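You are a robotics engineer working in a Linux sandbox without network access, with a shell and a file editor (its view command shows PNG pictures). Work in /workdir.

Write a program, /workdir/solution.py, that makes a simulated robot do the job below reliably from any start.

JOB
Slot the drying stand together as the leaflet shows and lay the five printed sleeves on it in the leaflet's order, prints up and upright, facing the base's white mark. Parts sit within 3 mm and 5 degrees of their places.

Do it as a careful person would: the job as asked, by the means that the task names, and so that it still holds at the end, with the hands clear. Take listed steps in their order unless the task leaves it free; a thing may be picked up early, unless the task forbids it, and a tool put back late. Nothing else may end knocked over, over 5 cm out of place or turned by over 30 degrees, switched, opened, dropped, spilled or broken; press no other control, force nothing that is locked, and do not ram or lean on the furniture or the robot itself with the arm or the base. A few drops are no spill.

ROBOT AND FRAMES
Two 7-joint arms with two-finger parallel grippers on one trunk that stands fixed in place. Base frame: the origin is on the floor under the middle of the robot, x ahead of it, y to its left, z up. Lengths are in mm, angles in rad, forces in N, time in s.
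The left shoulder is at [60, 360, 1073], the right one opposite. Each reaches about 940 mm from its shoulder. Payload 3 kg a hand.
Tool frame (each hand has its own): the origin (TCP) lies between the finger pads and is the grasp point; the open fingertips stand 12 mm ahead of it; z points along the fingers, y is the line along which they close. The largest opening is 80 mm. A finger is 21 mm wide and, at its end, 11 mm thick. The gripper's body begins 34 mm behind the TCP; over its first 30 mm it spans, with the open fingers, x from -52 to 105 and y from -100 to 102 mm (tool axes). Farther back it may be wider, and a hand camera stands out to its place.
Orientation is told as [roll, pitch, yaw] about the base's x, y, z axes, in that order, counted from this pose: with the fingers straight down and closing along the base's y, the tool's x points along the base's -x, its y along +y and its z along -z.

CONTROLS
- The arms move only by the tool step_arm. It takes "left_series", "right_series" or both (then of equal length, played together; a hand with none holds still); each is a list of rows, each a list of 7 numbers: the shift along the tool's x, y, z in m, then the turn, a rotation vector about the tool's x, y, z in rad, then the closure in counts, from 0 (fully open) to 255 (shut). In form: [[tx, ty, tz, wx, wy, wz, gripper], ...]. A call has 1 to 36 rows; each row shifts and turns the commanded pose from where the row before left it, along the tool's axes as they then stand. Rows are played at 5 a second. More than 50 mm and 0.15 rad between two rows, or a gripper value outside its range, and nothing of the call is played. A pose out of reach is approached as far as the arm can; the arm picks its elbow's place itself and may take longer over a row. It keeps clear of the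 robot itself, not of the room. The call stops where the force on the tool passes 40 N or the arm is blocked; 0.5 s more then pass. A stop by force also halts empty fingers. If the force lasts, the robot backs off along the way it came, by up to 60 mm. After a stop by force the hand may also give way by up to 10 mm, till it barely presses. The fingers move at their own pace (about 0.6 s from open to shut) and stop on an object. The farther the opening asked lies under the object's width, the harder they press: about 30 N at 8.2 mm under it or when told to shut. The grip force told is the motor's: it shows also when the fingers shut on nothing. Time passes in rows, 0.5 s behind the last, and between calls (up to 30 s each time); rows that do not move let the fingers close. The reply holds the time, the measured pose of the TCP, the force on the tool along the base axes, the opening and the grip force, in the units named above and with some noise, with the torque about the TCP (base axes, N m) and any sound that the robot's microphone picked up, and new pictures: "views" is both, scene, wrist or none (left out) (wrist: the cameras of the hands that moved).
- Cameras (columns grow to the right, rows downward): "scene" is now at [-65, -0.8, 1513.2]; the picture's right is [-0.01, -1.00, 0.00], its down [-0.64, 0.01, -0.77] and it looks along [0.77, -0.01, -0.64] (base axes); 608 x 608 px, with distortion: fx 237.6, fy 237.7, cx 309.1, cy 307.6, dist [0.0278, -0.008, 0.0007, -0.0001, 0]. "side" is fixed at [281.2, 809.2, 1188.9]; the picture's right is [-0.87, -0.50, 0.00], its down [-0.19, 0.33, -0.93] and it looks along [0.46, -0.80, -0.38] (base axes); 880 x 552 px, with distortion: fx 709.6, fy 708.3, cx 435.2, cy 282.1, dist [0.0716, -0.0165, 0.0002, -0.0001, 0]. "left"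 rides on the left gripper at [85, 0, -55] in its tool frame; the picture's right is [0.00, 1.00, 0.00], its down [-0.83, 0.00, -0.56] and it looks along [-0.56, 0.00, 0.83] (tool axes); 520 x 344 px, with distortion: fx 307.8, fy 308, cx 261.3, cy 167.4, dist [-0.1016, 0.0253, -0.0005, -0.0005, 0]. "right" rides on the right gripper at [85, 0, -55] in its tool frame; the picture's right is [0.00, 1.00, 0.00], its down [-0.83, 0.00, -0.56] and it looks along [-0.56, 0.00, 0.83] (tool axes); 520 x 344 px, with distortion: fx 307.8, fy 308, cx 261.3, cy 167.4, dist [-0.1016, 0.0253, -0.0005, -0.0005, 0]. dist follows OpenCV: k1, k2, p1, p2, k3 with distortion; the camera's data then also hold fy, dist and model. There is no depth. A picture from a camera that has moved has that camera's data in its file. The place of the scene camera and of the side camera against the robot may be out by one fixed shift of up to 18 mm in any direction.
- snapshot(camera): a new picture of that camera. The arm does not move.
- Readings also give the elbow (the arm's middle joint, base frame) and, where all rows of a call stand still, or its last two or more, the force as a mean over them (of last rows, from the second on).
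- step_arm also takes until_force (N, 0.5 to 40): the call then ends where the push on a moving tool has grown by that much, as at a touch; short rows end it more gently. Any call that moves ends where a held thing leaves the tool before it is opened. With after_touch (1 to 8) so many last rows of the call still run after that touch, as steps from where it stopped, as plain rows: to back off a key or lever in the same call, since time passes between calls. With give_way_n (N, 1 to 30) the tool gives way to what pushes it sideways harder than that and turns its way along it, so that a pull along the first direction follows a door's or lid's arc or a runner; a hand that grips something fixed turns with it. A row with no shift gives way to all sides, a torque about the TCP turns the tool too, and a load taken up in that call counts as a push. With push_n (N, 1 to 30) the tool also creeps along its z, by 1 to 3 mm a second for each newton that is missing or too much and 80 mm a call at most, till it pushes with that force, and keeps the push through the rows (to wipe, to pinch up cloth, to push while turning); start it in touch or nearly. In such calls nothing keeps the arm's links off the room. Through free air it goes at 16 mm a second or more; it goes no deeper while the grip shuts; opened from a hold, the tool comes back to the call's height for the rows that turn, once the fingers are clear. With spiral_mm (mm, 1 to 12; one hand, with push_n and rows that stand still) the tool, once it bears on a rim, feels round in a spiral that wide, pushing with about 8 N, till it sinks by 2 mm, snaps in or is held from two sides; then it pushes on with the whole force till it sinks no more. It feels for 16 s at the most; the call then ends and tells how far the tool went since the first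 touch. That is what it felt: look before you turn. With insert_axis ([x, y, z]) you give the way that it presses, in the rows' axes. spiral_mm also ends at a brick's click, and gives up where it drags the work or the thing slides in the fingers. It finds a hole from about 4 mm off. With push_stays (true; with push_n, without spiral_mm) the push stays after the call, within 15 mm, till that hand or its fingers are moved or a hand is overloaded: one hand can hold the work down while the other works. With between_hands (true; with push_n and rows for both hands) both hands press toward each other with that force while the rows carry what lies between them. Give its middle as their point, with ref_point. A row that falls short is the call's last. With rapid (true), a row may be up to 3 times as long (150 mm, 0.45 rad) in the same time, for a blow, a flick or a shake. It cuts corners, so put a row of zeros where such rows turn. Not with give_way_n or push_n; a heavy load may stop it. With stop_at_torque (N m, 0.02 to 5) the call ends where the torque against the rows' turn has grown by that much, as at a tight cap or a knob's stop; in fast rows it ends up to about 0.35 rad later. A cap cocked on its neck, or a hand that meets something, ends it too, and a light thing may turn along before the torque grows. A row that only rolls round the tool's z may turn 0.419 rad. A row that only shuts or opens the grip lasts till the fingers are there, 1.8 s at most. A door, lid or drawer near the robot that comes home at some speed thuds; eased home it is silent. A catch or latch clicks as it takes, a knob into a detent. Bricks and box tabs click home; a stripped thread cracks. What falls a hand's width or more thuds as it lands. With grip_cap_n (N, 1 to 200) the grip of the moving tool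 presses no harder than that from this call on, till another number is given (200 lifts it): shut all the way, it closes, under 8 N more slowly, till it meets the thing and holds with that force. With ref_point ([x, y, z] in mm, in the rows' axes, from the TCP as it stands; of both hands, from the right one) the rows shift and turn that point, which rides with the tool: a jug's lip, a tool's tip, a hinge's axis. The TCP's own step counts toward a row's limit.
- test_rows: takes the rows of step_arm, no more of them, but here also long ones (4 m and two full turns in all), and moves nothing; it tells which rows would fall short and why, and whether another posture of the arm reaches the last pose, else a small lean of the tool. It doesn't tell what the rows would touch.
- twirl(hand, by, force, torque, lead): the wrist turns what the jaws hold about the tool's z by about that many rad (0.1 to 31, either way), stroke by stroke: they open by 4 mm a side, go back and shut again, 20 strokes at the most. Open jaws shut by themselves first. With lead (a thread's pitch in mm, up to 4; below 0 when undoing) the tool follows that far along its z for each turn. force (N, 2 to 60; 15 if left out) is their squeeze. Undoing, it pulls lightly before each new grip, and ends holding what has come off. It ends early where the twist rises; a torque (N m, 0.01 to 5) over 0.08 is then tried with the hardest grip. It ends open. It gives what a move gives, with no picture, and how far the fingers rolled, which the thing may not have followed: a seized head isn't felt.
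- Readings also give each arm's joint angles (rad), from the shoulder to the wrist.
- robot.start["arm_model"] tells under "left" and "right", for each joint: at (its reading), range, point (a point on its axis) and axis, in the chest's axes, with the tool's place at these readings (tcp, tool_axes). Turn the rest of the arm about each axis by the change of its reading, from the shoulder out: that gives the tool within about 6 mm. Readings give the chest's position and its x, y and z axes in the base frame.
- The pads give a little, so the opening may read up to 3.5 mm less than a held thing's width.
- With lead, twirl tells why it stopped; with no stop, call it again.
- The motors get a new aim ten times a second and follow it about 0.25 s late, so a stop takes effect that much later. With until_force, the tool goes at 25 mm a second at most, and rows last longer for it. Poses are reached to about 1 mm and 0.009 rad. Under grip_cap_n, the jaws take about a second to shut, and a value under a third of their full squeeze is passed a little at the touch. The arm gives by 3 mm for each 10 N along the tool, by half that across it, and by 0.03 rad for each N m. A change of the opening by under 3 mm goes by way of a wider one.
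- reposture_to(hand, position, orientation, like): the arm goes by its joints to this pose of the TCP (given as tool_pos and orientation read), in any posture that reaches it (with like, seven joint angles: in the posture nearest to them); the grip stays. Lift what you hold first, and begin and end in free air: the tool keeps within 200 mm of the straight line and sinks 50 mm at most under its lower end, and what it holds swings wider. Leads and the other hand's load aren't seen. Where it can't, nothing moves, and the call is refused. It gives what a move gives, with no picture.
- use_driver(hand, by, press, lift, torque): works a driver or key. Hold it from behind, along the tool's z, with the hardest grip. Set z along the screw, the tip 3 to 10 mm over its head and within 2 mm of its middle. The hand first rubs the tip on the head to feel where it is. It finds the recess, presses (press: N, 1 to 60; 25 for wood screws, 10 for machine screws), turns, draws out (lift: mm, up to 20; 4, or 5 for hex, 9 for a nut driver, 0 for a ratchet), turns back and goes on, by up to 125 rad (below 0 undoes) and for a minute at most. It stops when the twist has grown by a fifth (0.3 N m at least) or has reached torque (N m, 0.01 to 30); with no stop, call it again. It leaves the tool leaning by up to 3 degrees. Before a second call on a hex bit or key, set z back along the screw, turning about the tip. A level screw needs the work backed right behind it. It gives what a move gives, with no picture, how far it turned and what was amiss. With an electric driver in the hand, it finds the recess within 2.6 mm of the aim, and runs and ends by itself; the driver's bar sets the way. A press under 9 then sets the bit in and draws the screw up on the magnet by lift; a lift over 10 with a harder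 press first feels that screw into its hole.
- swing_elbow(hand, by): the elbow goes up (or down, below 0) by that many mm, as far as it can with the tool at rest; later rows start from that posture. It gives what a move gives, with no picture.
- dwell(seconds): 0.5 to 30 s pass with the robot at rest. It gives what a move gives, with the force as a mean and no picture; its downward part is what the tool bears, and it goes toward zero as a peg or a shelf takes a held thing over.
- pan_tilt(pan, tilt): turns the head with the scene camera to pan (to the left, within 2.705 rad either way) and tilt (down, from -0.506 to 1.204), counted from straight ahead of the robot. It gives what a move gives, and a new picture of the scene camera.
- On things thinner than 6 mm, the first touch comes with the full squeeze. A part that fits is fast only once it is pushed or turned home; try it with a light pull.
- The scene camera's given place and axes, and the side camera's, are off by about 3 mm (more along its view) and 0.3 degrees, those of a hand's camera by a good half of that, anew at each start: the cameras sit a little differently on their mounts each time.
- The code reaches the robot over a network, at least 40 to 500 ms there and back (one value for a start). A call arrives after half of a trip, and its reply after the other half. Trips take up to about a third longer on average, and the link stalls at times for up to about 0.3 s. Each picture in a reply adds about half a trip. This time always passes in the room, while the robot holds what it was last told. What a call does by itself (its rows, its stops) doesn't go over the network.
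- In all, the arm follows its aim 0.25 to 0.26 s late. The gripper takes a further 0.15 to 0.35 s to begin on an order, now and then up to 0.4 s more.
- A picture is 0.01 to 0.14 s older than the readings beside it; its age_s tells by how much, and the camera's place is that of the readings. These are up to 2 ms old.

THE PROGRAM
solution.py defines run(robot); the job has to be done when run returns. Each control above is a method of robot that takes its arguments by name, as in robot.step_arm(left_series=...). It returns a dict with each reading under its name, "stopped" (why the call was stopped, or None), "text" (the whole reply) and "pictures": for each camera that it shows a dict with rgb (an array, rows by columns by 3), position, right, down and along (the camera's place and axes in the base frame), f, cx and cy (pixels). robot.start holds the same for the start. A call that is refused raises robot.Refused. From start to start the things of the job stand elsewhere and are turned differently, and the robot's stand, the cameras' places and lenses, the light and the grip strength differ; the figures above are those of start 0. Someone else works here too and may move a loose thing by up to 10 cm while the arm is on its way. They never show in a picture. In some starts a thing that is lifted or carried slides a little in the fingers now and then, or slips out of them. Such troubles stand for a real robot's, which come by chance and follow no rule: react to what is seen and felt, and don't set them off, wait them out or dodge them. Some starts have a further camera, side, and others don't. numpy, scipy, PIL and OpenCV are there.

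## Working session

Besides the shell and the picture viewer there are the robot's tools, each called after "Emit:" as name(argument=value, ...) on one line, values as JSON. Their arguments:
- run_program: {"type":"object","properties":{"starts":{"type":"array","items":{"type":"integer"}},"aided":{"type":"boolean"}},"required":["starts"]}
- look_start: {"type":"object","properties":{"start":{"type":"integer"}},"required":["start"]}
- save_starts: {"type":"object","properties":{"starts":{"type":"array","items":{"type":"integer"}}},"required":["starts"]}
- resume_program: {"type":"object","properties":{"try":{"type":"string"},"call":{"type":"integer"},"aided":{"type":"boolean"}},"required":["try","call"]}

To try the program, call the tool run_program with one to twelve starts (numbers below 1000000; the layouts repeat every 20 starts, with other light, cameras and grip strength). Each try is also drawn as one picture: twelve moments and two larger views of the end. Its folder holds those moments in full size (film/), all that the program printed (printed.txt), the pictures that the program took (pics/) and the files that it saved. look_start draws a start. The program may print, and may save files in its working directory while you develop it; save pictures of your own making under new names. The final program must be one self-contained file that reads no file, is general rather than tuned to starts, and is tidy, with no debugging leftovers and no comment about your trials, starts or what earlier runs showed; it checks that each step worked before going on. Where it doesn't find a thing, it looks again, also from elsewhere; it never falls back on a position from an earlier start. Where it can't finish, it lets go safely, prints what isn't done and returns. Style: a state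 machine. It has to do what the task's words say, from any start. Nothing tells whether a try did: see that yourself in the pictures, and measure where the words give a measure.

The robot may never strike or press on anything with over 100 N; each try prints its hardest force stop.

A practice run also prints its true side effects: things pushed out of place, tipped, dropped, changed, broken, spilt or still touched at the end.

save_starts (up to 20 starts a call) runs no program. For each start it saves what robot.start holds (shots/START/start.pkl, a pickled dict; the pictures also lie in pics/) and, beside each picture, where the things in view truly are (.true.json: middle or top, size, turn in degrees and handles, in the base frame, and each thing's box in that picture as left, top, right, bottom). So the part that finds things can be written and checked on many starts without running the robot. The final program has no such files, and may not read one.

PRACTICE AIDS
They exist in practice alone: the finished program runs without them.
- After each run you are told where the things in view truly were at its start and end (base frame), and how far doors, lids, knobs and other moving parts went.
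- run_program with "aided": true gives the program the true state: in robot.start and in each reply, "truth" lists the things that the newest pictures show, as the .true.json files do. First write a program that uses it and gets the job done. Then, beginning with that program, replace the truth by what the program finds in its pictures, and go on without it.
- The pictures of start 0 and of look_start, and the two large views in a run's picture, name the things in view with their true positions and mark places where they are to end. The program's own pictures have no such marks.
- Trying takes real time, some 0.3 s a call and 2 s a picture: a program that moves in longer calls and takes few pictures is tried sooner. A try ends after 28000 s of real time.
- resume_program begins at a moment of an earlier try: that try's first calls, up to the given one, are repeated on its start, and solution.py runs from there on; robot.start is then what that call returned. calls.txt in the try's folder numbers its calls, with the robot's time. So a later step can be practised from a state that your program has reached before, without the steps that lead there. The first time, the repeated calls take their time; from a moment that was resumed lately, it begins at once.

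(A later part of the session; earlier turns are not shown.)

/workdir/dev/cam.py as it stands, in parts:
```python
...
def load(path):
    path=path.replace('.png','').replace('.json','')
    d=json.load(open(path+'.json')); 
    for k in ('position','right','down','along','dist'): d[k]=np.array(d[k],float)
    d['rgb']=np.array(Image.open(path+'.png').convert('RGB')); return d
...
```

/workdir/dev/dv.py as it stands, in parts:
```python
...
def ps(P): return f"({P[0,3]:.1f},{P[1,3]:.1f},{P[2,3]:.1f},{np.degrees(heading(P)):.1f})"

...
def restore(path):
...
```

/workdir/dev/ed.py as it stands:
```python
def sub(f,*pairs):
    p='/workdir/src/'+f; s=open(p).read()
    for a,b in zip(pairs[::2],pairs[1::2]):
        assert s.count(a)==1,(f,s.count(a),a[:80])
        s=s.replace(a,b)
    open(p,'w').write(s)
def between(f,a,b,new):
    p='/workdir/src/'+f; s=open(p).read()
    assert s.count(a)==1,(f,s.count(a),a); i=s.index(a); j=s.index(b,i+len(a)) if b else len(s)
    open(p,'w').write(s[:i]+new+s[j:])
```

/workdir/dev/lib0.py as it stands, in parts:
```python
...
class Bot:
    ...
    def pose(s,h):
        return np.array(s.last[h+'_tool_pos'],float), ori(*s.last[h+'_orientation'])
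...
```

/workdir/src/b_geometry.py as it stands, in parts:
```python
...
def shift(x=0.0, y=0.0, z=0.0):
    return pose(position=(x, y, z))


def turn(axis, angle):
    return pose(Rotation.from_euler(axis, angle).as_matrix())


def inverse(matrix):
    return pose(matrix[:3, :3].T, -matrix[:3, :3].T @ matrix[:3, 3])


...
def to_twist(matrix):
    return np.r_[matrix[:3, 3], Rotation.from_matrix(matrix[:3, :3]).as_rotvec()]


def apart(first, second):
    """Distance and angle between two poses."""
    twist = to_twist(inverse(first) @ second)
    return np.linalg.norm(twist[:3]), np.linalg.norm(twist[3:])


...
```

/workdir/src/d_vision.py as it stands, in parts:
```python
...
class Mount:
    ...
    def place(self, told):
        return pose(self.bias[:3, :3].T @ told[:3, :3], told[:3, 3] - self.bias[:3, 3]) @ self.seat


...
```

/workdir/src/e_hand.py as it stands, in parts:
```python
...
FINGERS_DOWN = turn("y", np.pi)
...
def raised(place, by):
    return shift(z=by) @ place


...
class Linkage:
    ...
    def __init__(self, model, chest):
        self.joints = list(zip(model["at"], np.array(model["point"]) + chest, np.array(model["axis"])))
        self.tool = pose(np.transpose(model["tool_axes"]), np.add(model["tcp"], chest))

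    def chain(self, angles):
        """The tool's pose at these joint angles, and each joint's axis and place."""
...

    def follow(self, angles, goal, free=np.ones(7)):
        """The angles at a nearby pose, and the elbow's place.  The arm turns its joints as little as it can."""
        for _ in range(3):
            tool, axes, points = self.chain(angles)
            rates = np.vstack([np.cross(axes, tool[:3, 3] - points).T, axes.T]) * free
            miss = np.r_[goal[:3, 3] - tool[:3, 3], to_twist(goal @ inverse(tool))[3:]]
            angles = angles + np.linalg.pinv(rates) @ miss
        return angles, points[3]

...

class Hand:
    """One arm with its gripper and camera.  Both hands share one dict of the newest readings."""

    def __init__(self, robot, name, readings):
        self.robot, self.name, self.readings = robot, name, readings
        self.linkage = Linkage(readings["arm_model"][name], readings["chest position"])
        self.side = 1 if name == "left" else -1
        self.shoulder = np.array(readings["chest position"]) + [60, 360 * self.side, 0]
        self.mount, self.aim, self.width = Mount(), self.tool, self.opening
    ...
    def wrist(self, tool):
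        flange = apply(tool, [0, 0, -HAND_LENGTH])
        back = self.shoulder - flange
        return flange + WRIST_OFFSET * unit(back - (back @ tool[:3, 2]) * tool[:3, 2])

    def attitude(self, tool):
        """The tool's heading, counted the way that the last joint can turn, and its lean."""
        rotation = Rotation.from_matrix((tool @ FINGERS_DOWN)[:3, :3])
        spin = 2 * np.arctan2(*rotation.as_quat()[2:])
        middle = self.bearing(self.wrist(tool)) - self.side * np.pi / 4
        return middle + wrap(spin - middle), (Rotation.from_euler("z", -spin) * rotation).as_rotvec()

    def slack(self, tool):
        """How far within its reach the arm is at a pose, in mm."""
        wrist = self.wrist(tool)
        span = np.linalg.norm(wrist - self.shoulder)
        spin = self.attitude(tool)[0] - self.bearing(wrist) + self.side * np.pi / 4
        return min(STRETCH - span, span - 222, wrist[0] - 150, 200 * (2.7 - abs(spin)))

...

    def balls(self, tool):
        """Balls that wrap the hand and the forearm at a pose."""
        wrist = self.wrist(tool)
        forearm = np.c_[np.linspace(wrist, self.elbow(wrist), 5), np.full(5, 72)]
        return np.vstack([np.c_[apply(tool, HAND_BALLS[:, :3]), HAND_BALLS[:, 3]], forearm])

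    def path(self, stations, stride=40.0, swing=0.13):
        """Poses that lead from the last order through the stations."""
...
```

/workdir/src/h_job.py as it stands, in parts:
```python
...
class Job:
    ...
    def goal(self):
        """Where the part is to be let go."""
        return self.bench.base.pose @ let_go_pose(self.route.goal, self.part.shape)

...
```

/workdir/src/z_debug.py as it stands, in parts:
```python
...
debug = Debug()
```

```bash
cd /workdir && grep -h "ELBOW" runs/019_start4*/log.txt runs/018*/log.txt; python3 - <<'E'
import pickle,numpy as np
s=pickle.load(open('shots/0/start.pkl','rb')) if __import__('os').path.exists('shots/0/start.pkl') else None
print(s['arm_model'])
E
ls runs/019_start42 | head -80; sed -n 145,152p runs/019_start42/calls.txt | cut -c1-400; cat dev/dv.py dev/pl.py dev/exp.py dev/build.py dev/ed.py
```

```text
     ELBOW left [193.8, 419.5, 1362.4]
     ELBOW left [222.5, 433.6, 1347.0]
     ELBOW left [-79.1, 629.2, 1195.0]
     ELBOW left [153.5, 656.1, 1172.4]
     ELBOW left [110.5, 671.6, 1160.6]
     ELBOW left [233.7, 517.2, 1302.0]
     ELBOW left [135.3, 559.5, 1319.5]
     ELBOW left [38.3, 410.4, 1394.6]
     ELBOW left [-109.0, 428.7, 1346.8]
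     ELBOW left [-102.2, 450.1, 1342.5]
     ELBOW left [-112.4, 479.4, 1323.3]
     ELBOW right [66.3, -415.0, 1397.1]
     ELBOW left [307.5, 429.4, 1271.9]
     ELBOW left [70.3, 426.5, 1393.4]
     ELBOW left [253.6, 410.2, 1331.9]
     ELBOW left [271.6, 421.1, 1313.2]
     ELBOW left [279.2, 436.5, 1301.2]
{'left': {'at': [0.26546, -0.15603, 0.09128, 2.31466, 0.0171, 0.98297, 0.3454], 'range': [[-2.86234, 2.86234], [-1.72788, 1.72788], [-2.86234, 2.86234], [0.10472, 3.03687], [-2.86234, 2.86234], [-0.57596, 3.12414], [-3.64774, 2.07694]], 'point': [[60.0, 360.0, 0.0], [60.0, 360.0, 0.0], [12.6, 372.9, 312.2], [89.0, 344.3, 324.9], [432.0, 219.1, 180.4], [432.0, 219.1, 180.4], [514.7, 189.3, 73.3]], 'axis': [[0.0, 0.0, -1.0], [0.2624, 0.965, 0.0], [0.1499, -0.0408, -0.9879], [0.3481, 0.9373, 0.0142], [-0.7825, 0.2822, 0.5551], [0.3393, 0.9407, -0.0001], [0.0007, -0.0002, 1.0]], 'slides': [False, False, False, False, False, False, False], 'tcp': [514.7, 189.3, -26.7], 'tool_axes': [[-1.0, 0.0007, 0.0007], [0.0007, 1.0, 0.0002], [-0.0007, 0.0002, -1.0]]}, 'right': {'at': [0.06894, -0.18134, 0.0836, 2.48971, 0.02042, 0.8327, 0.13701], 'range': [[-2.86234, 2.86234], [-1.72788, 1.72788], [-2.86234, 2.86234], [0.10472, 3.03687], [-2.86234, 2.86234], [-0.57596, 3.12414], [-3.64774, 2.07694]], 'point': [[60.0, -360.0, 0.0], [60.0, -360.0, 0.0], [3.1, -363.9, 310.8], [83.3, -351.5, 325.6], [419.5, -303.3, 128.3], [419.5, -303.3, 128.3], [506.6, -291.2, 21.3]], 'axis': [[0.0, 0.0, 1.0], [-0.0689, 0.9976, 0.0], [-0.1799, -0.0124, 0.9836], [-0.1506, 0.9885, -0.0151], [0.7327, 0.1013, -0.6729], [-0.137, 0.9906, 0.0], [-0.0001, 0.0, -1.0]], 'slides': [False, False, False, False, False, False, False], 'tcp': [506.6, -291.2, -78.7], 'tool_axes': [[-1.0, -0.0004, 0.0001], [-0.0004,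 1.0, 0.0], [-0.0001, 0.0, -1.0]]}}
calls.txt
d0003_survey.jpg
d0028_calibrate.pkl
d0030_page.jpg
d0040_inspect.jpg
d0046_inspect.jpg
d0049_pick.jpg
d0058_align.jpg
d0058_align.pkl
d0069_check.jpg
d0069_check.pkl
d0073_pick.jpg
d0082_align.jpg
d0082_align.pkl
d0092_check.jpg
d0092_check.pkl
d0096_pick.jpg
d0105_align.jpg
d0105_align.pkl
d0116_check.jpg
d0116_check.pkl
d0120_pick.jpg
d0138_seek.jpg
d0138_seek.pkl
d0141_pick.jpg
d0153_align.pkl
d0153_offer.jpg
d0158_pick.jpg
film.png
log.txt
printed.txt
solution.py
145 373.2 s step_arm
146 374.9 s step_arm
147 377.4 s step_arm
148 380.5 s reposture_to
149 384.2 s step_arm
150 384.7 s test_rows
151 388.2 s step_arm
152 389.3 s step_arm
import sys, json, pickle, glob, os
from PIL import Image
src=''.join(open(f).read() for f in sorted(glob.glob('/workdir/src/[a-z]_*.py')))
exec(compile(src,'core','exec'))
np.set_printoptions(suppress=True,linewidth=200,precision=3)
def loadpic(path):
    path=path.replace('.png','').replace('.json','')
    d=json.load(open(path+'.json')); d['rgb']=np.array(Image.open(path+'.png').convert('RGB')); return d
def overlay(view,bodies,others=(),scale=2,rot=True):
    im=cv2.resize((255*(view.rgb/255)**0.8).astype(np.uint8),None,fx=scale,fy=scale,interpolation=cv2.INTER_CUBIC)
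    for b in bodies:
        idx,tr=visible_edges(view,b,list(bodies)+list(others))
        if not len(idx): continue
        px,n=edge_pixels(view,b,idx); off,st=nearest_edges(view,px,n,2)
        for p,o,s,t in zip(px,off,st,tr):
            c=(0,255,0) if abs(o)<0.9 and s>view.faint else (255,0,0) if s>view.faint else (0,80,255)
            cv2.circle(im,tuple(np.round(((p+.5)*scale-.5)*8).astype(int)),9 if t>.5 else 4,c,-1,cv2.LINE_AA,3)
    return np.ascontiguousarray(im[::-1,::-1]) if rot and view.size[0]==520 else im
def sheet(ims,cols,out='/workdir/dev/m.png'):
    h=max(i.shape[0] for i in ims);w=max(i.shape[1] for i in ims)
    M=np.zeros((h*((len(ims)+cols-1)//cols),w*cols,3),np.uint8)
    for k,i in enumerate(ims): M[(k//cols)*h:(k//cols)*h+i.shape[0],(k%cols)*w:(k%cols)*w+i.shape[1]]=i
    Image.fromarray(M).save(out)

R0=np.diag([-1.,1,-1]); _a=np.arctan2(0.5633,0.8263)
CAM=pose(np.array([[0,1,0],[-np.cos(_a),0,-np.sin(_a)],[-np.sin(_a),0,np.cos(_a)]]).T,[85,0,-55])
def toolpose(r,h): return pose(Rotation.from_euler('xyz',r[h+'_orientation']).as_matrix()@R0,r[h+'_tool_pos'])
def calib(s):
    D=pickle.load(open(f'/workdir/runs/007_start{s}/calib.pkl','rb')); T=D['truth']; V={}
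    t=[t for t in T if t['name']=='stand base'][0]
    base=Body('base',BASE,shift(*t['centre'][:2],767)@turn('z',np.radians(t['yaw'])))
    M={h:Mount() for h in('left','right','scene')}; dd={'left':[],'right':[]}
    for e in D['log']:
        h=e['cam']
        if h=='scene': V['scene']=[View(e['pic'],M[h])]; continue
        tool=toolpose(e['read'],h); v=View(e['pic'],M[h],gripper(tool,e['read'][h+'_opening'])[:2]); V.setdefault(e['tag'],[]).append(v); n=tool@CAM
        dd[h].append(np.r_[v.told[:3,3]-n[:3,3],Rotation.from_matrix(v.told[:3,:3]@n[:3,:3].T).as_rotvec()])
    for h in dd: M[h].bias=from_twist(np.mean(dd[h],0))
    fit(V['base'],{base:[10,10,10,0,0,0.1]},mounts=[M['left'],M['right']],reaches=(8,6,4,3,2,2))
    return V,base,T
def truths(s):
    T={}
    for f in glob.glob(f'/workdir/shots/{s}/pics/*.true.json'):
        d=json.load(open(f)); d=d if isinstance(d,list) else d.get('things',d)
        for t in d: T[(t['name'],tuple(t['centre']))]=t
    return list(T.values())
def ps(P): return f"({P[0,3]:.1f},{P[1,3]:.1f},{P[2,3]:.1f},{np.degrees(heading(P)):.1f})"

class FakeRobot:
    Refused=KeyError
    def __init__(s,r): s.start=r
    def test_rows(s,**k): return {'text':'every row is in reach'}
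def restore(path):
    D=pickle.load(open(path,'rb')); b=Bench(FakeRobot(D['readings'])); b.park=lambda h:None
    SH=dict(SLATS,finger=FINGER,palm=PALM,wrist=WRIST,box=HAND_BOX,camera=HAND_CAMERA)
    B=lambda L:[Body(n,SH.get(n,SLEEVE),p) for n,p in L]
    b.base.pose=D['base']; b.leaflet=Body('leaflet',LEAFLET,D['leaflet']); b.fixed=B(D['fixed']); b.loose=B(D['loose'])
    part=None
    if D['part']: part=next((p for p in b.loose if np.allclose(p.pose,D['part'][1])),B([D['part']])[0])
    for h,(bias,seat,hold,span,width,load) in zip(b.hands,D['hands']):
        h.mount.bias,h.mount.seat,h.hold,h.span,h.width=bias,seat,hold,span,width; h.load=part if load else None
    views=[View(dict(p,rgb=cv2.imdecode(png,1)),b.hands[m].mount,B(bl)) for p,png,m,bl in D['pics']]
    debug.true=D['truth']; debug.save=lambda tag,im:Image.fromarray(im).save('/workdir/dev/m.png')
    return b,views,part,D
import sys,time; sys.path.insert(0,'dev')
from dv import *
np.set_printoptions(legacy='1.25')
for f in sys.argv[1:]:
    b,views,part,D=restore(f); t0=time.time(); print(f,part.name)
    job=Job(b.robot); job.bench=b; job.places=slat_places()+sleeve_places('blue red purple green orange'.split())
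    for pl in job.places:
        pl.part=next((p for p in b.fixed if pl.takes(b.base,p)),None)
    for h in b.hands: h.load=None
    say=debug.say; debug.say=lambda *a:None if 'best_fit' in a[0] else say(*a)
    job.part=b.pick_out(views,part,D['spot']); print(f'   {time.time()-t0:.0f}s')
    for _ in range(3):
        if not job.part: break
        try: st=job.plan()
        except Setback as e: print(e); break
        print('  ',st,f'{time.time()-t0:.0f}s')
        if st is not State.SHOVE: break
        p=job.push; print('   shove',p.hand.name,p.way.round(),debug.ps(p.tool),p.on_top); p.part.pose=shift(*p.way)@p.part.pose
    debug.say=say
import glob,sys
s=''.join(open(f).read() for f in sorted(glob.glob('/workdir/src/[a-z]_*.py')))
s+='\n\n'+open(sys.argv[1]).read()
compile(s,'solution.py','exec'); open('/workdir/solution.py','w').write(s)
import glob,sys
final=len(sys.argv)>1 and sys.argv[1]=='final'
s=''.join(open(f).read() for f in sorted(glob.glob('/workdir/src/[a-%s]_*.py'%('y' if final else 'z'))))
if final: s=''.join(l for l in s.splitlines(True) if not l.rstrip().endswith('# dbg'))
compile(s,'solution.py','exec'); open('/workdir/solution.py','w').write(s); print(len(s.splitlines()),'lines')
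def sub(f,*pairs):
    p='/workdir/src/'+f; s=open(p).read()
    for a,b in zip(pairs[::2],pairs[1::2]):
        assert s.count(a)==1,(f,s.count(a),a[:80])
        s=s.replace(a,b)
    open(p,'w').write(s)
def between(f,a,b,new):
    p='/workdir/src/'+f; s=open(p).read()
    assert s.count(a)==1,(f,s.count(a),a); i=s.index(a); j=s.index(b,i+len(a)) if b else len(s)
    open(p,'w').write(s[:i]+new+s[j:])
```

```bash
cd /workdir && grep -c swing runs/019_start4*/log.txt runs/018*/log.txt; grep -h "plan.*pass" runs/019_start4*/log.txt; grep -n "SETBACK" runs/019_start4[134]/log.txt | cut -c1-150
```

```text
runs/019_start41/log.txt:124
runs/019_start42/log.txt:14
runs/019_start43/log.txt:18
runs/019_start44/log.txt:17
runs/018_start20/log.txt:10
runs/018_start23/log.txt:2
runs/018_start30/log.txt:3
   plan rail left pass grip [22.   9.  27.5] [[-1.0, -0.0, -0.0], [0.0, -0.99, -0.14]] 65 slack [133, 143]
   plan rail left pass grip [-126.     4.5   22.2] [[-1.0, -0.0, -0.0], [0.0, -1.0, -0.0]] 54 slack [12, 14]
   plan guard right pass grip [115.   9.  28.] [[0.99, -0.12, -0.02], [-0.12, -0.98, -0.14]] 66 slack [87, 68]
   plan guard right pass grip [115.   9.  28.] [[-0.99, 0.12, 0.02], [-0.12, -0.98, -0.14]] 66 slack [87, 68]
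   plan guard right pass grip [115.   9.  28.] [[0.99, -0.12, -0.02], [-0.12, -0.98, -0.14]] 66 slack [86, 68]
   plan guard left pass grip [-80.    4.5  28. ] [[-0.99, -0.12, -0.0], [0.12, -0.99, -0.0]] 65 slack [117, 56]
   plan guard left pass grip [115.   -4.5  28. ] [[1.0, 0.0, -0.0], [-0.0, 1.0, -0.0]] 65 slack [78, 29]
   plan rail left pass grip [22.   4.5 27.5] [[1.0, -0.0, 0.0], [-0.0, -1.0, -0.0]] 64 slack [181, 118]
   plan bearer right pass grip [ 48.  -11.5  23.8] [[-1.0, 0.0, -0.0], [0.0, 1.0, -0.0]] 56 slack [166, 187]
   plan guard right pass grip [115.   -4.5  28. ] [[1.0, 0.0, -0.0], [-0.0, 1.0, -0.0]] 65 slack [116, 120]
   plan bearer left pass grip [115.    4.5  29.5] [[1.0, -0.0, 0.0], [-0.0, -1.0, -0.0]] 45 slack [158, 61]
runs/019_start41/log.txt:240:   SETBACK the rail has left the fingers
runs/019_start41/log.txt:368:   SETBACK the rail has left the fingers
runs/019_start41/log.txt:540:   SETBACK the guard has left the fingers
runs/019_start41/log.txt:632:   SETBACK the fingers have met something beside the guard
runs/019_start41/log.txt:656:   SETBACK the fingers have met something beside the guard
runs/019_start41/log.txt:673:   SETBACK the fingers have met something beside the guard
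runs/019_start41/log.txt:844:   SETBACK the guard has left the fingers
runs/019_start41/log.txt:1021:   SETBACK the blue has left the fingers
runs/019_start41/log.txt:1117:   SETBACK the red has left the fingers
runs/019_start41/log.txt:1254:   SETBACK the left arm has not arrived: None
runs/019_start41/log.txt:1557:   SETBACK the purple has left the fingers
runs/019_start41/log.txt:1861:   SETBACK the orange has left the fingers
runs/019_start43/log.txt:149:   SETBACK the bearer has left the fingers
runs/019_start43/log.txt:189:   SETBACK the bearer has left the fingers
runs/019_start43/log.txt:252:   SETBACK the fingers have met something beside the bearer
runs/019_start43/log.txt:288:   SETBACK the fingers have met something beside the bearer
runs/019_start43/log.txt:319:   SETBACK the fingers have met something beside the bearer
runs/019_start43/log.txt:406:   SETBACK the bearer has left the fingers
runs/019_start43/log.txt:599:   SETBACK the guard has left the fingers
runs/019_start43/log.txt:757:   SETBACK the guard has left the fingers
runs/019_start43/log.txt:795:   SETBACK the guard has left the fingers
runs/019_start43/log.txt:934:   SETBACK the blue has left the fingers
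runs/019_start43/log.txt:1125:   SETBACK the green has left the fingers
runs/019_start43/log.txt:1244:   SETBACK the orange has left the fingers
runs/019_start44/log.txt:84:   SETBACK the bearer has left the fingers
runs/019_start44/log.txt:379:   SETBACK the bearer has left the fingers
runs/019_start44/log.txt:468:   SETBACK the bearer has left the fingers
runs/019_start44/log.txt:658:   SETBACK the guard has left the fingers
runs/019_start44/log.txt:816:   SETBACK the blue has left the fingers
runs/019_start44/log.txt:911:   SETBACK the red has left the fingers
runs/019_start44/log.txt:999:   SETBACK the purple has left the fingers
runs/019_start44/log.txt:1042:   SETBACK the purple has left the fingers
runs/019_start44/log.txt:1085:   SETBACK the green has left the fingers
runs/019_start44/log.txt:1176:   SETBACK the orange has left the fingers
```

```bash
cd /workdir && grep -n "swing\|ELBOW\|SETBACK\|plan " runs/019_start41/log.txt | cut -c1-170 | awk 'NR<=75' 
```

```text
40:     swing [ -74. -403. 1368.] [ -88. -321. 1362.] [-89.3, -322.4, 1360.9] [-0.01  0.    0.01 -0.01  0.01  0.01 -0.01] [1.38 0.96 1.55|0.06 -0.07 0.08] 80.5 t: 80.5
56:     swing [ -26.  397. 1386.] [ -22.  351. 1389.] [-24.2, 354.1, 1391.1] [-0.02 -0.    0.02  0.    0.01 -0.   -0.  ] [-0.87 -0.30 0.83|0.37 -0.01 0.25] 116.3 t: 116.3
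67:   plan bearer left  grip [ 0.   0.  37.5] [[-1.0, 0.0, -0.0], [0.0, 0.0, -1.0]] 15 slack [116, 197]
119:   plan bearer left  grip [ 0.   0.  37.5] [[-1.0, 0.0, -0.0], [0.0, 0.0, -1.0]] 15 slack [109, 207]
166:   plan bearer left  grip [ 0.   0.  37.5] [[-1.0, 0.0, -0.0], [0.0, 0.0, -1.0]] 15 slack [104, 133]
218:     swing [ -40. -395. 1382.] [ -57. -335. 1377.] [-57.5, -341.9, 1379.4] [-0.04  0.    0.03 -0.01  0.02  0.01 -0.02] [1.07 1.42 0.38|-0.03 -0.37 0.01] 306.9 t: 306.
223:   plan rail left  grip [17.7  0.  45. ] [[-1.0, 0.0, -0.0], [0.0, 0.0, -1.0]] 15 slack [118, 226]
229:     ELBOW left [193.8, 419.5, 1362.4]
231:     ELBOW left [222.5, 433.6, 1347.0]
240:   SETBACK the rail has left the fingers
248:     swing [ -43.  254. 1364.] [  -5.  384. 1392.] [-9.9, 383.2, 1392.9] [ 0.03  0.01 -0.03 -0.01 -0.02  0.01  0.01] [1.46 -0.76 0.14|0.10 -0.59 0.10] 335.2 t: 335.2
268:   plan rail left pass grip [22.   9.  27.5] [[-1.0, -0.0, -0.0], [0.0, -0.99, -0.14]] 65 slack [133, 143]
293:   plan rail right  grip [-82.3   0.   45. ] [[-1.0, 0.0, -0.0], [0.0, 0.0, -1.0]] 15 slack [109, 176]
312:     swing [ -53.  397. 1377.] [ -55.  366. 1379.] [-54.9, 370.5, 1379.5] [-0.02 -0.    0.01 -0.    0.02  0.   -0.01] [0.44 -0.85 1.48|0.04 0.34 0.03] 434.0 t: 434.0
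348:     swing [ -97. -403. 1357.] [-113. -361. 1350.] [-111.1, -366.5, 1350.2] [-0.02 -0.01  0.02  0.    0.02  0.   -0.01] [-0.83 -0.60 -0.75|0.18 0.11 -0.12] 463.1 t: 4
353:   plan rail left  grip [-32.3   0.   45. ] [[-1.0, 0.0, -0.0], [0.0, 0.0, -1.0]] 15 slack [71, 212]
368:   SETBACK the rail has left the fingers
415:   plan rail left pass grip [-126.     4.5   22.2] [[-1.0, -0.0, -0.0], [0.0, -1.0, -0.0]] 54 slack [12, 14]
430:     swing [-145. -397. 1325.] [-153. -340. 1320.] [-153.4, -343.5, 1322.6] [-0.01 -0.01  0.01  0.01  0.01 -0.   -0.01] [-1.45 -0.11 0.51|-0.04 0.44 0.09] 607.8 t: 60
444:   plan rail right  grip [17.7  0.  45. ] [[1.0, -0.0, -0.0], [-0.0, 0.0, -1.0]] 15 slack [175, 208]
447:     swing [-100. -395. 1356.] [-113. -363. 1350.] [-112.2, -361.4, 1350.6] [ 0.   -0.   -0.01  0.    0.01 -0.01 -0.01] [-0.52 1.57 0.73|-0.41 0.45 -0.20] 632.1 t: 63
452:     swing [ -69. -395. 1371.] [ -82. -366. 1367.] [-76.9, -368.1, 1367.1] [-0.   -0.01  0.01  0.    0.01  0.   -0.  ] [0.46 -0.38 0.96|-0.12 -0.09 0.15] 635.2 t: 635
457:     swing [ -34. -397. 1384.] [ -50. -364. 1380.] [-48.5, -364.4, 1381.4] [ 0.  0. -0. -0.  0.  0.  0.] [0.15 0.20 0.27|-0.13 0.10 -0.20] 638.2 t: 638.2
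477:     swing [ -71.  418. 1367.] [ -77.  389. 1368.] [-73.7, 388.2, 1367.8] [-0.01 -0.    0.01  0.    0.01 -0.   -0.02] [-1.07 0.91 -0.28|-0.14 0.20 -0.41] 665.4 t: 665
482:     swing [  -6.  405. 1390.] [ -12.  380. 1391.] [-16.2, 379.8, 1386.8] [ 0.  0. -0.  0. -0. -0.  0.] [-0.33 -1.03 -0.05|0.20 -0.03 0.15] 668.8 t: 668.8
519:     swing [  42. -404. 1396.] [  11. -344. 1396.] [15.8, -342.2, 1397.6] [-0.01 -0.01  0.01  0.    0.01 -0.01 -0.01] [-0.62 0.76 0.46|-0.63 0.06 0.31] 697.8 t: 697.8
524:   plan guard left  grip [ 0.  0. 46.] [[-1.0, 0.0, -0.0], [0.0, 0.0, -1.0]] 15 slack [107, 194]
540:   SETBACK the guard has left the fingers
615:   plan guard right pass grip [115.   9.  28.] [[0.99, -0.12, -0.02], [-0.12, -0.98, -0.14]] 66 slack [87, 68]
618:     swing [-171. -289. 1293.] [-165. -339. 1309.] [-165.5, -344.3, 1309.0] [-0.01 -0.    0.01 -0.    0.02  0.   -0.01] [0.52 -0.73 0.57|0.56 0.08 -0.01] 906.0 t: 906
632:   SETBACK the fingers have met something beside the guard
639:   plan guard right pass grip [115.   9.  28.] [[-0.99, 0.12, 0.02], [-0.12, -0.98, -0.14]] 66 slack [87, 68]
642:     swing [ 241. -265. 1328.] [ 120. -213. 1358.] [129.3, -214.9, 1357.9] [ 0.07  0.   -0.07 -0.01  0.03  0.01 -0.01] [1.31 0.42 -0.87|0.54 -0.03 -0.64] 938.0 t: 938
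656:   SETBACK the fingers have met something beside the guard
663:   plan guard right pass grip [115.   9.  28.] [[0.99, -0.12, -0.02], [-0.12, -0.98, -0.14]] 66 slack [86, 68]
673:   SETBACK the fingers have met something beside the guard
681:     swing [ 104. -423. 1391.] [  18. -362. 1397.] [23.6, -363.4, 1399.7] [-0.03 -0.01  0.05 -0.   -0.01  0.    0.03] [-4.25 -3.19 0.72|-0.51 0.78 -0.37] 989.1 t: 989
686:     swing [ -52. -427. 1372.] [ -75. -400. 1368.] [-74.0, -401.6, 1368.8] [-0.01  0.    0.01 -0.    0.01  0.01 -0.  ] [0.71 -0.30 1.02|-0.07 -0.03 -0.09] 992.1 t: 99
691:     swing [-117. -416. 1342.] [-133. -385. 1336.] [-135.4, -387.1, 1334.5] [-0.01  0.    0.01 -0.01 -0.    0.    0.  ] [0.74 0.36 0.21|-0.59 -0.12 -0.08] 994.6 t: 99
720:   plan guard left pass grip [-80.    4.5  28. ] [[-0.99, -0.12, -0.0], [0.12, -0.99, -0.0]] 65 slack [117, 56]
736:     swing [-111. -397. 1349.] [-120. -341. 1345.] [-123.9, -345.3, 1344.7] [-0.02 -0.    0.02 -0.    0.02  0.   -0.02] [0.37 -0.05 1.01|0.38 0.16 0.02] 1086.7 t: 108
750:   plan guard right  grip [30.  0. 46.] [[1.0, -0.0, -0.0], [-0.0, 0.0, -1.0]] 15 slack [186, 146]
753:     swing [ -86. -399. 1363.] [-102. -359. 1357.] [-100.5, -354.8, 1355.4] [ 0.02  0.   -0.02  0.   -0.01 -0.   -0.  ] [0.17 -0.55 0.44|0.09 0.34 0.35] 1108.5 t: 110
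758:     swing [ -33. -401. 1383.] [ -52. -360. 1380.] [-51.2, -360.7, 1381.3] [ 0.   -0.   -0.    0.   -0.   -0.    0.01] [0.28 0.03 0.40|-0.06 -0.06 -0.06] 1112.0 t: 11
776:     swing [  59. -159. 1331.] [ 169. -250. 1361.] [168.7, -247.0, 1360.5] [-0.   -0.    0.01  0.    0.   -0.   -0.  ] [1.31 -0.17 1.12|-0.01 0.23 -0.03] 1137.8 t: 11
818:     swing [  31. -398. 1396.] [  -0. -356. 1394.] [-0.9, -362.2, 1393.9] [-0.01 -0.    0.01  0.01  0.   -0.   -0.  ] [-0.58 2.02 -2.30|-0.21 -0.01 -0.10] 1178.7 t: 1
823:     swing [-110. -399. 1350.] [-125. -335. 1341.] [-125.1, -339.7, 1344.2] [-0.02 -0.    0.02 -0.    0.01 -0.   -0.01] [1.00 0.76 -0.56|-0.19 0.16 -0.07] 1181.9 t: 1
828:   plan guard left  grip [ 0.  0. 46.] [[-1.0, 0.0, -0.0], [0.0, 0.0, -1.0]] 15 slack [114, 190]
844:   SETBACK the guard has left the fingers
881:     swing [ -47.  436. 1372.] [ -57.  411. 1374.] [-55.8, 415.8, 1374.3] [-0.01  0.01  0.01 -0.    0.02 -0.   -0.02] [0.23 -1.14 -0.54|-0.16 0.14 -0.24] 1282.7 t: 12
895:   plan guard left pass grip [115.   -4.5  28. ] [[1.0, 0.0, -0.0], [-0.0, 1.0, -0.0]] 65 slack [78, 29]
909:     swing [-120. -398. 1343.] [-135. -335. 1334.] [-132.7, -341.0, 1337.8] [-0.02 -0.01  0.02  0.    0.02  0.   -0.02] [-0.06 -1.30 -0.67|0.02 0.36 0.14] 1341.6 t: 1
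923:   plan guard right  grip [ 0.  0. 46.] [[0.99, -0.0, 0.12], [0.12, 0.0, -0.99]] 15 slack [178, 189]
942:     swing [-161.  402. 1310.] [-153.  428. 1311.] [-152.6, 421.5, 1315.9] [ 0.01 -0.01 -0.01  0.01 -0.01 -0.    0.01] [-1.15 0.55 -0.74|-0.16 0.20 0.11] 1382.0 t: 13
984:     swing [ -70. -398. 1370.] [ -83. -323. 1365.] [-78.8, -333.2, 1366.6] [-0.03 -0.01  0.04  0.    0.02  0.   -0.02] [-0.74 -1.25 -0.36|-0.35 -0.24 0.22] 1429.6 t: 
991:     swing [-104. -286. 1346.] [ -79. -358. 1369.] [-81.0, -359.0, 1370.0] [ 0.    0.01 -0.01 -0.   -0.    0.    0.  ] [1.04 -0.61 0.23|0.03 -0.25 -0.26] 1438.4 t: 14
1006:   plan blue right  grip [16.   0.   4.5] [[1.0, -0.0, -0.0], [-0.0, 0.0, -1.0]] 53 slack [55, 218]
1021:   SETBACK the blue has left the fingers
1045:   plan blue right  grip [16.   0.   4.5] [[1.0, -0.0, -0.0], [-0.0, 0.0, -1.0]] 53 slack [81, 218]
1048:     swing [  79. -398. 1397.] [  65. -336. 1399.] [64.9, -338.3, 1401.7] [-0.05  0.    0.05 -0.01  0.01  0.01 -0.01] [0.43 -0.23 -0.92|0.38 0.11 -0.36] 1539.8 t: 15
1066:     swing [ -39.  436. 1375.] [ -50.  411. 1376.] [-46.2, 407.4, 1379.6] [-0.01 -0.02  0.01  0.    0.02  0.01 -0.01] [-1.09 -0.18 3.42|-0.14 0.36 0.08] 1560.4 t: 15
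1102:   plan red right  grip [16.   0.   4.5] [[1.0, -0.0, -0.0], [-0.0, 0.0, -1.0]] 53 slack [114, 229]
1117:   SETBACK the red has left the fingers
1142:     swing [ -52. -406. 1377.] [ -68. -322. 1371.] [-68.5, -321.2, 1370.6] [-0.01  0.01  0.01 -0.    0.    0.   -0.02] [1.36 1.26 -1.86|0.16 -0.42 0.57] 1659.7 t: 16
1156:     ELBOW left [-79.1, 629.2, 1195.0]
1179:     swing [ -48.  634. 1215.] [-164.  346. 1310.] [-48.1, 635.7, 1213.8] [ -80.21  256.93   -2.6    25.04  264.7   136.47 -108.76] [0.08 1.12 -0.54|-0.10 -0.01 -0.3
1184:     swing [ -13.  633. 1238.] [  43.  555. 1335.] [-12.8, 630.0, 1237.4] [ 1626.35  -867.16    -2.38    32.   -1905.06   -32.32   -52.07] [0.31 -0.38 0.34|-0.09 0.1
1189:     swing [  23.  622. 1264.] [ 142.  555. 1322.] [23.3, 622.9, 1263.9] [ 50.01 -30.49  -2.55 -11.95  42.19 -51.56 -25.52] [-0.33 0.63 0.80|-0.02 -0.02 -0.28] 1742.
1194:     swing [  61.  607. 1287.] [   8.  345. 1395.] [59.5, 604.3, 1291.5] [ -26.41  -32.41   -2.62   -8.64 -302.65  -69.27  310.94] [0.15 -0.24 -1.23|0.11 -0.03 0.16]
1199:     swing [  93.  580. 1312.] [ 179.  513. 1336.] [-87.1, 75.5, 1140.2] [ 1.31 -0.6  -1.27  0.68 -1.59  6.98  1.79] [-0.47 -0.68 -0.16|-0.33 0.20 -0.03] 1750.3 t: 1
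1204:     swing [ -87.   76. 1139.] [   9.  411. 1392.] [-92.9, 84.1, 1158.3] [-507.43  101.46   -1.23   62.95 -315.32  -57.28 -262.96] [-0.41 -0.13 0.41|-0.03 0.07 0.07]
1209:     swing [ -89.   82. 1157.] [222. 168. 865.] [-91.5, 82.7, 1159.8] [ 190.    128.94   -1.19  -22.33 -110.73  171.82  105.  ] [0.82 -0.87 -0.12|-0.14 -0.05 -0.18] 
1214:     swing [ -82.   78. 1157.] [  94.  323. 1396.] [-80.7, 81.5, 1157.1] [ -4.32 -11.09  -1.45  -0.59  45.92  10.15   4.16] [0.02 0.31 -0.46|-0.01 0.06 0.15] 1754.6 
1219:     swing [ -73.   74. 1157.] [285. 181. 919.] [-75.0, 71.9, 1156.4] [-1.65 -0.94 -1.5  -0.53 -0.96  2.06 -2.05] [-0.47 -0.09 -1.19|0.18 -0.18 -0.15] 1757.2 t: 1757
1224:     swing [ -62.   68. 1155.] [269. 242. 852.] [-55.9, 57.2, 1106.5] [-1.77 -1.02 -1.6   0.09  2.32  1.06  1.26] [-0.12 1.14 -0.32|-0.09 -0.01 0.06] 1759.9 t: 1759.
```

```bash
cd /workdir && sed -n 1145,1178p runs/019_start41/log.txt | grep -v best_fit | cut -c1-220; ls runs/019_start41 | grep -c . ; ls runs/019_start41 | grep pkl | tr '\n' ' '
```

```text
left_force
     #603 right n=3 to [ 320. -380. 1080.] err [ 0.2  0.2 -0.4] [0.29 0.12 0.29] F[0.4, -0.2, 0.3] open 79.9 g0.1    
SHOVE red call=604 t=1662.2 wall=2234
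   shove left red [ -3.8 -49.9  -0. ] (475.4,-228.9,777.8|130.6,180.0) True
     #605 left n=20 to [ 475.4 -228.9  812.8] err [-0.7  2.  -2.7] [0.49 0.04 0.02] F[0.7, 0.5, 0.1] open 0.0 g31.6    
     #606 left n=1 to [ 475.4 -228.9  802.8] err [ 0.2  0.2 -0.1] [-0.16  0.01  0.02] F[-0.3, -0.1, 1.2] open 0.0 g31.2    
     #607 left n=13 to [ 475.4 -228.9  765.8] err [ 0.3 -0.1 12.1] [0.   0.   0.02] F[-0.3, -0.7, 0.5] open 0.0 g31.8 {'until_force': 3} stopped in row 11 (left hand): the force on the tool changed by as much as was aske
     NEW 608 red printed sleeve [474.0, -260.0, 759.0] -94.0 0
     #608 left n=9 to [ 471.9 -278.9  777.9] err [ 0.1  0.1 -5.1] [-0.07  0.09  0.  ] F[-0.3, 0.4, 4.4] open 0.0 g31.3 {'push_n': 4, 'insert_axis': [1.2246467991473527e-16, -1.9485884195994074e-32, 0.9999999999999999]}  
     #609 left n=4 to [ 472.  -278.8  807.8] err [-0.1  0.5 -2.6] [-0.01 -0.16  0.  ] F[-1.2, -0.9, -1.1] open 0.0 g31.4    
FIND red call=609 t=1676.5 wall=2251
     ELBOW left [-79.1, 629.2, 1195.0]
     #610 left n=22 to [ 320.  380. 1080.] err [ 0.7  1.3 -2.8] [-0.23 -0.11 -0.23] F[1.3, 0.1, 0.3] open 0.0 g31.6    
     #611 right n=7 to [ 409.7 -226.2 1013.3] err [-0.  -0.8 -0.2] [-0.15  0.26 -0.14] F[-0.2, 0.6, -0.4] open 79.9 g0.0    
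     #612 right n=1 to [ 409.7 -227.  1013.1] err [0.4 0.6 0.3] [ 0.09 -0.15  0.15] F[0.3, 0.3, 0.8] open 79.9 g0.0    
     #613 right n=11 to [ 460.6 -280.9 1066.2] err [ 0.3  1.6 -0. ] [ 0.15 -0.23  0.07] F[-0.9, 0.1, 0.3] open 79.9 g0.1    
     #614 right n=1 to [ 460.9 -279.3 1066.2] err [-0.1 -0.1 -0.2] [-0.01  0.06 -0.17] F[-0.1, -0.3, -0.1] open 79.9 g0.1    
     #615 right n=13 to [ 472.1 -302.  1015.8] err [-0.3  0.1 -0.7] [-0.05  0.11  0.14] F[-0.3, -0.6, -0.3] open 79.9 g0.1    
     #616 right n=1 to [ 471.8 -301.9 1015.1] err [0.8 0.  0.3] [ 0.12 -0.15 -0.11] F[0.2, -0.3, -0.7] open 79.9 g0.1    
     #617 right n=24 to [ 463.2 -257.  1015.8] err [ 1.5 -0.2 -0.1] [-0.06 -0.02 -0.45] F[-0.2, 0.0, -0.2] open 79.9 g0.0    
     #618 right n=1 to [ 464.3 -257.1 1015.7] err [-0.7 -0.1  0.4] [-0.02 -0.01  0.12] F[0.6, 0.9, -0.4] open 79.9 g0.1    
   stand (458.1,38.0,767.1|-91.4,0.0) 0.75
   sought red (474.1,-260.0,757.8|-94.2,0.6) 0.96
   truth sought red printed sleeve [474.0, -260.0, 759.0] -94.0 0 mine [ 474.1 -260.   759.3] (474.1,-260.0,757.8|-94.2,0.6)
   refit orange [-0.04 -0.45 0.41|0.10 -0.01 -0.02] 0.98
CHOOSE red call=618 t=1703.6 wall=2327
PLAN red call=618 t=1703.6 wall=2327
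     #619 right n=13 to [ 320. -380. 1080.] err [-0.6 -0.4 -1. ] [ 0.23 -0.17  0.63] F[-0.4, -0.6, -0.1] open 79.9 g0.1    
SHOVE red call=620 t=1737.2 wall=2361
   shove left red [-29.9   2.2   0. ] (474.1,-260.0,773.3|130.8,180.0) True
     #621 left n=1 to [ 329.7  343.6 1068.4] err [-0.   1.1  0.5] [ 0.1  -0.01  0.3 ] F[-0.1, -0.5, -0.3] open 0.0 g31.7    
126
d0028_calibrate.pkl d0061_align.pkl d0072_check.pkl d0086_align.pkl d0094_check.pkl d0109_align.pkl d0119_check.pkl d0142_seek.pkl d0155_align.pkl d0175_align.pkl d0183_check.pkl d0205_seek.pkl d0220_seek.pkl d0234_align.pkl d0261_align.pkl d0270_check.pkl d0293_seek.pkl d0309_seek.pkl d0325_seek.pkl d0386_seek.pkl d0401_align.pkl d0423_align.pkl d0435_check.pkl d0460_seek.pkl d0476_seek.pkl d0490_align.pkl d0510_align.pkl d0519_check.pkl d0556_seek.pkl d0572_align.pkl d0580_check.pkl d0600_seek.pkl d0618_seek.pkl d0670_seek.pkl d0699_align.pkl d0707_check.pkl d0743_seek.pkl d0769_align.pkl d0779_check.pkl d0817_align.pkl d0825_check.pkl d0845_seek.pkl d0857_align.pkl d0866_check.pkl d0877_review.pkl 
```

```bash
cd /workdir && python3 - <<'E'
import sys; sys.path.insert(0,'dev')
from ed import *
between('e_hand.py','    def follow(self, angles, goal','class Hand:','''    def follow(self, angles, goal, free=np.ones(7), rounds=3):
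        """The angles at a nearby pose, and the elbow's place.  The arm turns its free joints as little as it can."""
        for _ in range(rounds):
            tool, axes, points = self.chain(angles)
            rates = np.vstack([np.cross(axes, tool[:3, 3] - points).T, axes.T]) * free
            step = np.linalg.pinv(rates) @ np.r_[goal[:3, 3] - tool[:3, 3], to_twist(goal @ inverse(tool))[3:]]
            angles = angles + step / max(np.abs(step).max() / 0.4, 1)
        return angles, points[3]

    def margin(self, angles, goal):
        """How far the joints are from their limits; below zero also if they do not bring the tool to the goal."""
        arrives = np.dot(apart(self.chain(angles)[0], goal), [1, 100]) < 2
        return np.min([angles - self.limits[0], self.limits[1] - angles]) if arrives else -1.0


''')
sub('e_hand.py','''        self.tool = pose(np.transpose(model["tool_axes"]), np.add(model["tcp"], chest))
''','''        self.tool = pose(np.transpose(model["tool_axes"]), np.add(model["tcp"], chest))
        self.limits = np.transpose(model["range"])
''','''    def balls(self, tool):''','''    def posture(self, tool, twist=0.0):
        """The joint angles and the elbow's place at a pose, for a twist of the upper arm; with none it is highest."""
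        bearing, spin = self.side * self.bearing(self.wrist(tool)), self.side * self.attitude(tool)[0]
        guess = np.array([-bearing - twist, 0.3, twist, 2.0, 0.0, 1.3, spin - bearing])
        return self.linkage.follow(guess, tool, np.array([1, 1, 0, 1, 1, 1, 1]), rounds=10)

    def balls(self, tool):''')
E
cat > /tmp/t1.py <<'E'
import sys,time; sys.path.insert(0,'/workdir/dev')
from dv import *
b,views,part,D=restore('/workdir/runs/019_start42/d0153_align.pkl')
h=b.hands[0]; print(h.angles, D['readings']['left_elbow'])
for tw in (-.6,-.3,0,.3,.6):
    t0=time.time(); a,e=h.posture(h.tool,tw); print(tw,a,e.round(),round(h.linkage.margin(a,h.tool),2),h.slack(h.tool),time.time()-t0)
b,views,part,D=restore('/workdir/runs/019_start41/d0600_seek.pkl')
h=b.hands[0]
T=shift(472,-278.8,807.8)@turn('z',np.radians(130.6-180))@FINGERS_DOWN; print(debug.ps(T))
h.aim=T; a,e=h.posture(T,0)
for p in h.path([raised(T,120),h.home],40,0.12):
    a,e=h.linkage.follow(a,p); print(p[:3,3].round(),a,e.round(),round(h.linkage.margin(a,p),2))
print(restore('/workdir/runs/019_start41/d0618_seek.pkl')[0].hands[0].angles)
E
python3 /tmp/t1.py
```

```text
[-1.091  0.726  1.426  2.471  0.141  0.342 -3.056] [233.5, 514.1, 1302.3]
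-0.6 [ 0.932  0.134 -0.6    2.361  1.271  0.854 -3.776] [ 163.  300. 1377.] -0.13 117.82700292663301 0.004812479019165039
-0.3 [ 0.639  0.116 -0.3    2.363  1.241  0.82  -3.764] [ 167.  311. 1378.] -0.12 117.82700292663301 0.003928422927856445
0 [ 0.344  0.11   0.     2.366  1.215  0.792 -3.754] [ 170.  321. 1378.] -0.11 117.82700292663301 0.0039730072021484375
0.3 [ 0.05   0.114  0.3    2.369  1.188  0.764 -3.742] [ 173.  330. 1378.] -0.09 117.82700292663301 0.003854036331176758
0.6 [-0.244  0.131  0.6    2.373  1.155  0.732 -3.726] [ 177.  341. 1377.] -0.08 117.82700292663301 0.0040171146392822266
(472.0,-278.8,807.8|130.6,180.0)
[ 472. -279.  808.] [0.998 1.012 0.    1.179 0.    0.95  0.136] [ 229.   98. 1171.] 0.72
[ 472. -279.  848.] [ 0.998  0.943 -0.     1.197  0.     1.002  0.136] [ 225.  104. 1192.] 0.79
[ 472. -279.  888.] [ 0.998  0.883 -0.     1.196  0.     1.061  0.136] [ 221.  111. 1210.] 0.84
[ 472. -279.  928.] [ 0.998  0.835 -0.     1.177  0.     1.13   0.136] [ 217.  117. 1224.] 0.89
[ 464. -242.  936.] [ 0.988  0.685 -0.01   1.415  0.007  1.042  0.162] [ 206.  140. 1266.] 1.04
[ 455. -206.  945.] [ 0.979  0.558 -0.022  1.605  0.014  0.978  0.186] [ 194.  164. 1298.] 1.17
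[ 447. -169.  953.] [ 0.971  0.443 -0.035  1.768  0.019  0.931  0.209] [ 181.  188. 1323.] 1.27
[ 438. -132.  962.] [ 0.963  0.335 -0.051  1.912  0.021  0.895  0.231] [ 167.  213. 1345.] 1.12
[430. -96. 970.] [ 0.954  0.231 -0.067  2.043  0.02   0.869  0.253] [ 153.  239. 1362.] 0.99
[421. -59. 979.] [ 0.943  0.128 -0.085  2.162  0.015  0.852  0.274] [ 137.  266. 1376.] 0.88
[413. -23. 987.] [ 0.93   0.025 -0.104  2.271  0.004  0.845  0.296] [ 121.  293. 1387.] 0.77
[404.  14. 995.] [ 0.911 -0.078 -0.123  2.372 -0.013  0.848  0.318] [ 103.  321. 1395.] 0.67
[ 396.   51. 1004.] [ 0.887 -0.184 -0.142  2.464 -0.034  0.86   0.339] [  83.  350. 1399.] 0.57
[ 388.   87. 1012.] [ 0.856 -0.292 -0.161  2.547 -0.059  0.884  0.357] [  62.  378. 1399.] 0.49
[ 379.  124. 1021.] [ 0.818 -0.402 -0.179  2.621 -0.088  0.918  0.371] [  37.  406. 1396.] 0.42
[ 371.  160. 1029.] [ 0.772 -0.513 -0.199  2.686 -0.118  0.963  0.378] [  11.  431. 1388.] 0.35
[ 362.  197. 1038.] [ 0.718 -0.625 -0.22   2.741 -0.151  1.019  0.379] [ -18.  452. 1377.] 0.3
[ 354.  234. 1046.] [ 0.658 -0.733 -0.245  2.784 -0.184  1.083  0.37 ] [ -48.  469. 1362.] 0.25
[ 345.  270. 1055.] [ 0.592 -0.835 -0.272  2.815 -0.22   1.152  0.354] [ -78.  479. 1344.] 0.22
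[ 337.  307. 1063.] [ 0.521 -0.927 -0.305  2.833 -0.258  1.223  0.328] [-106.  484. 1326.] 0.2
[ 328.  343. 1072.] [ 0.448 -1.004 -0.341  2.838 -0.298  1.292  0.296] [-130.  482. 1309.] 0.2
[ 320.  380. 1080.] [ 0.376 -1.063 -0.382  2.831 -0.34   1.354  0.259] [-151.  476. 1294.] 0.21
[-2.231  1.375  2.407  2.784 -0.721  1.642  0.67 ]
```

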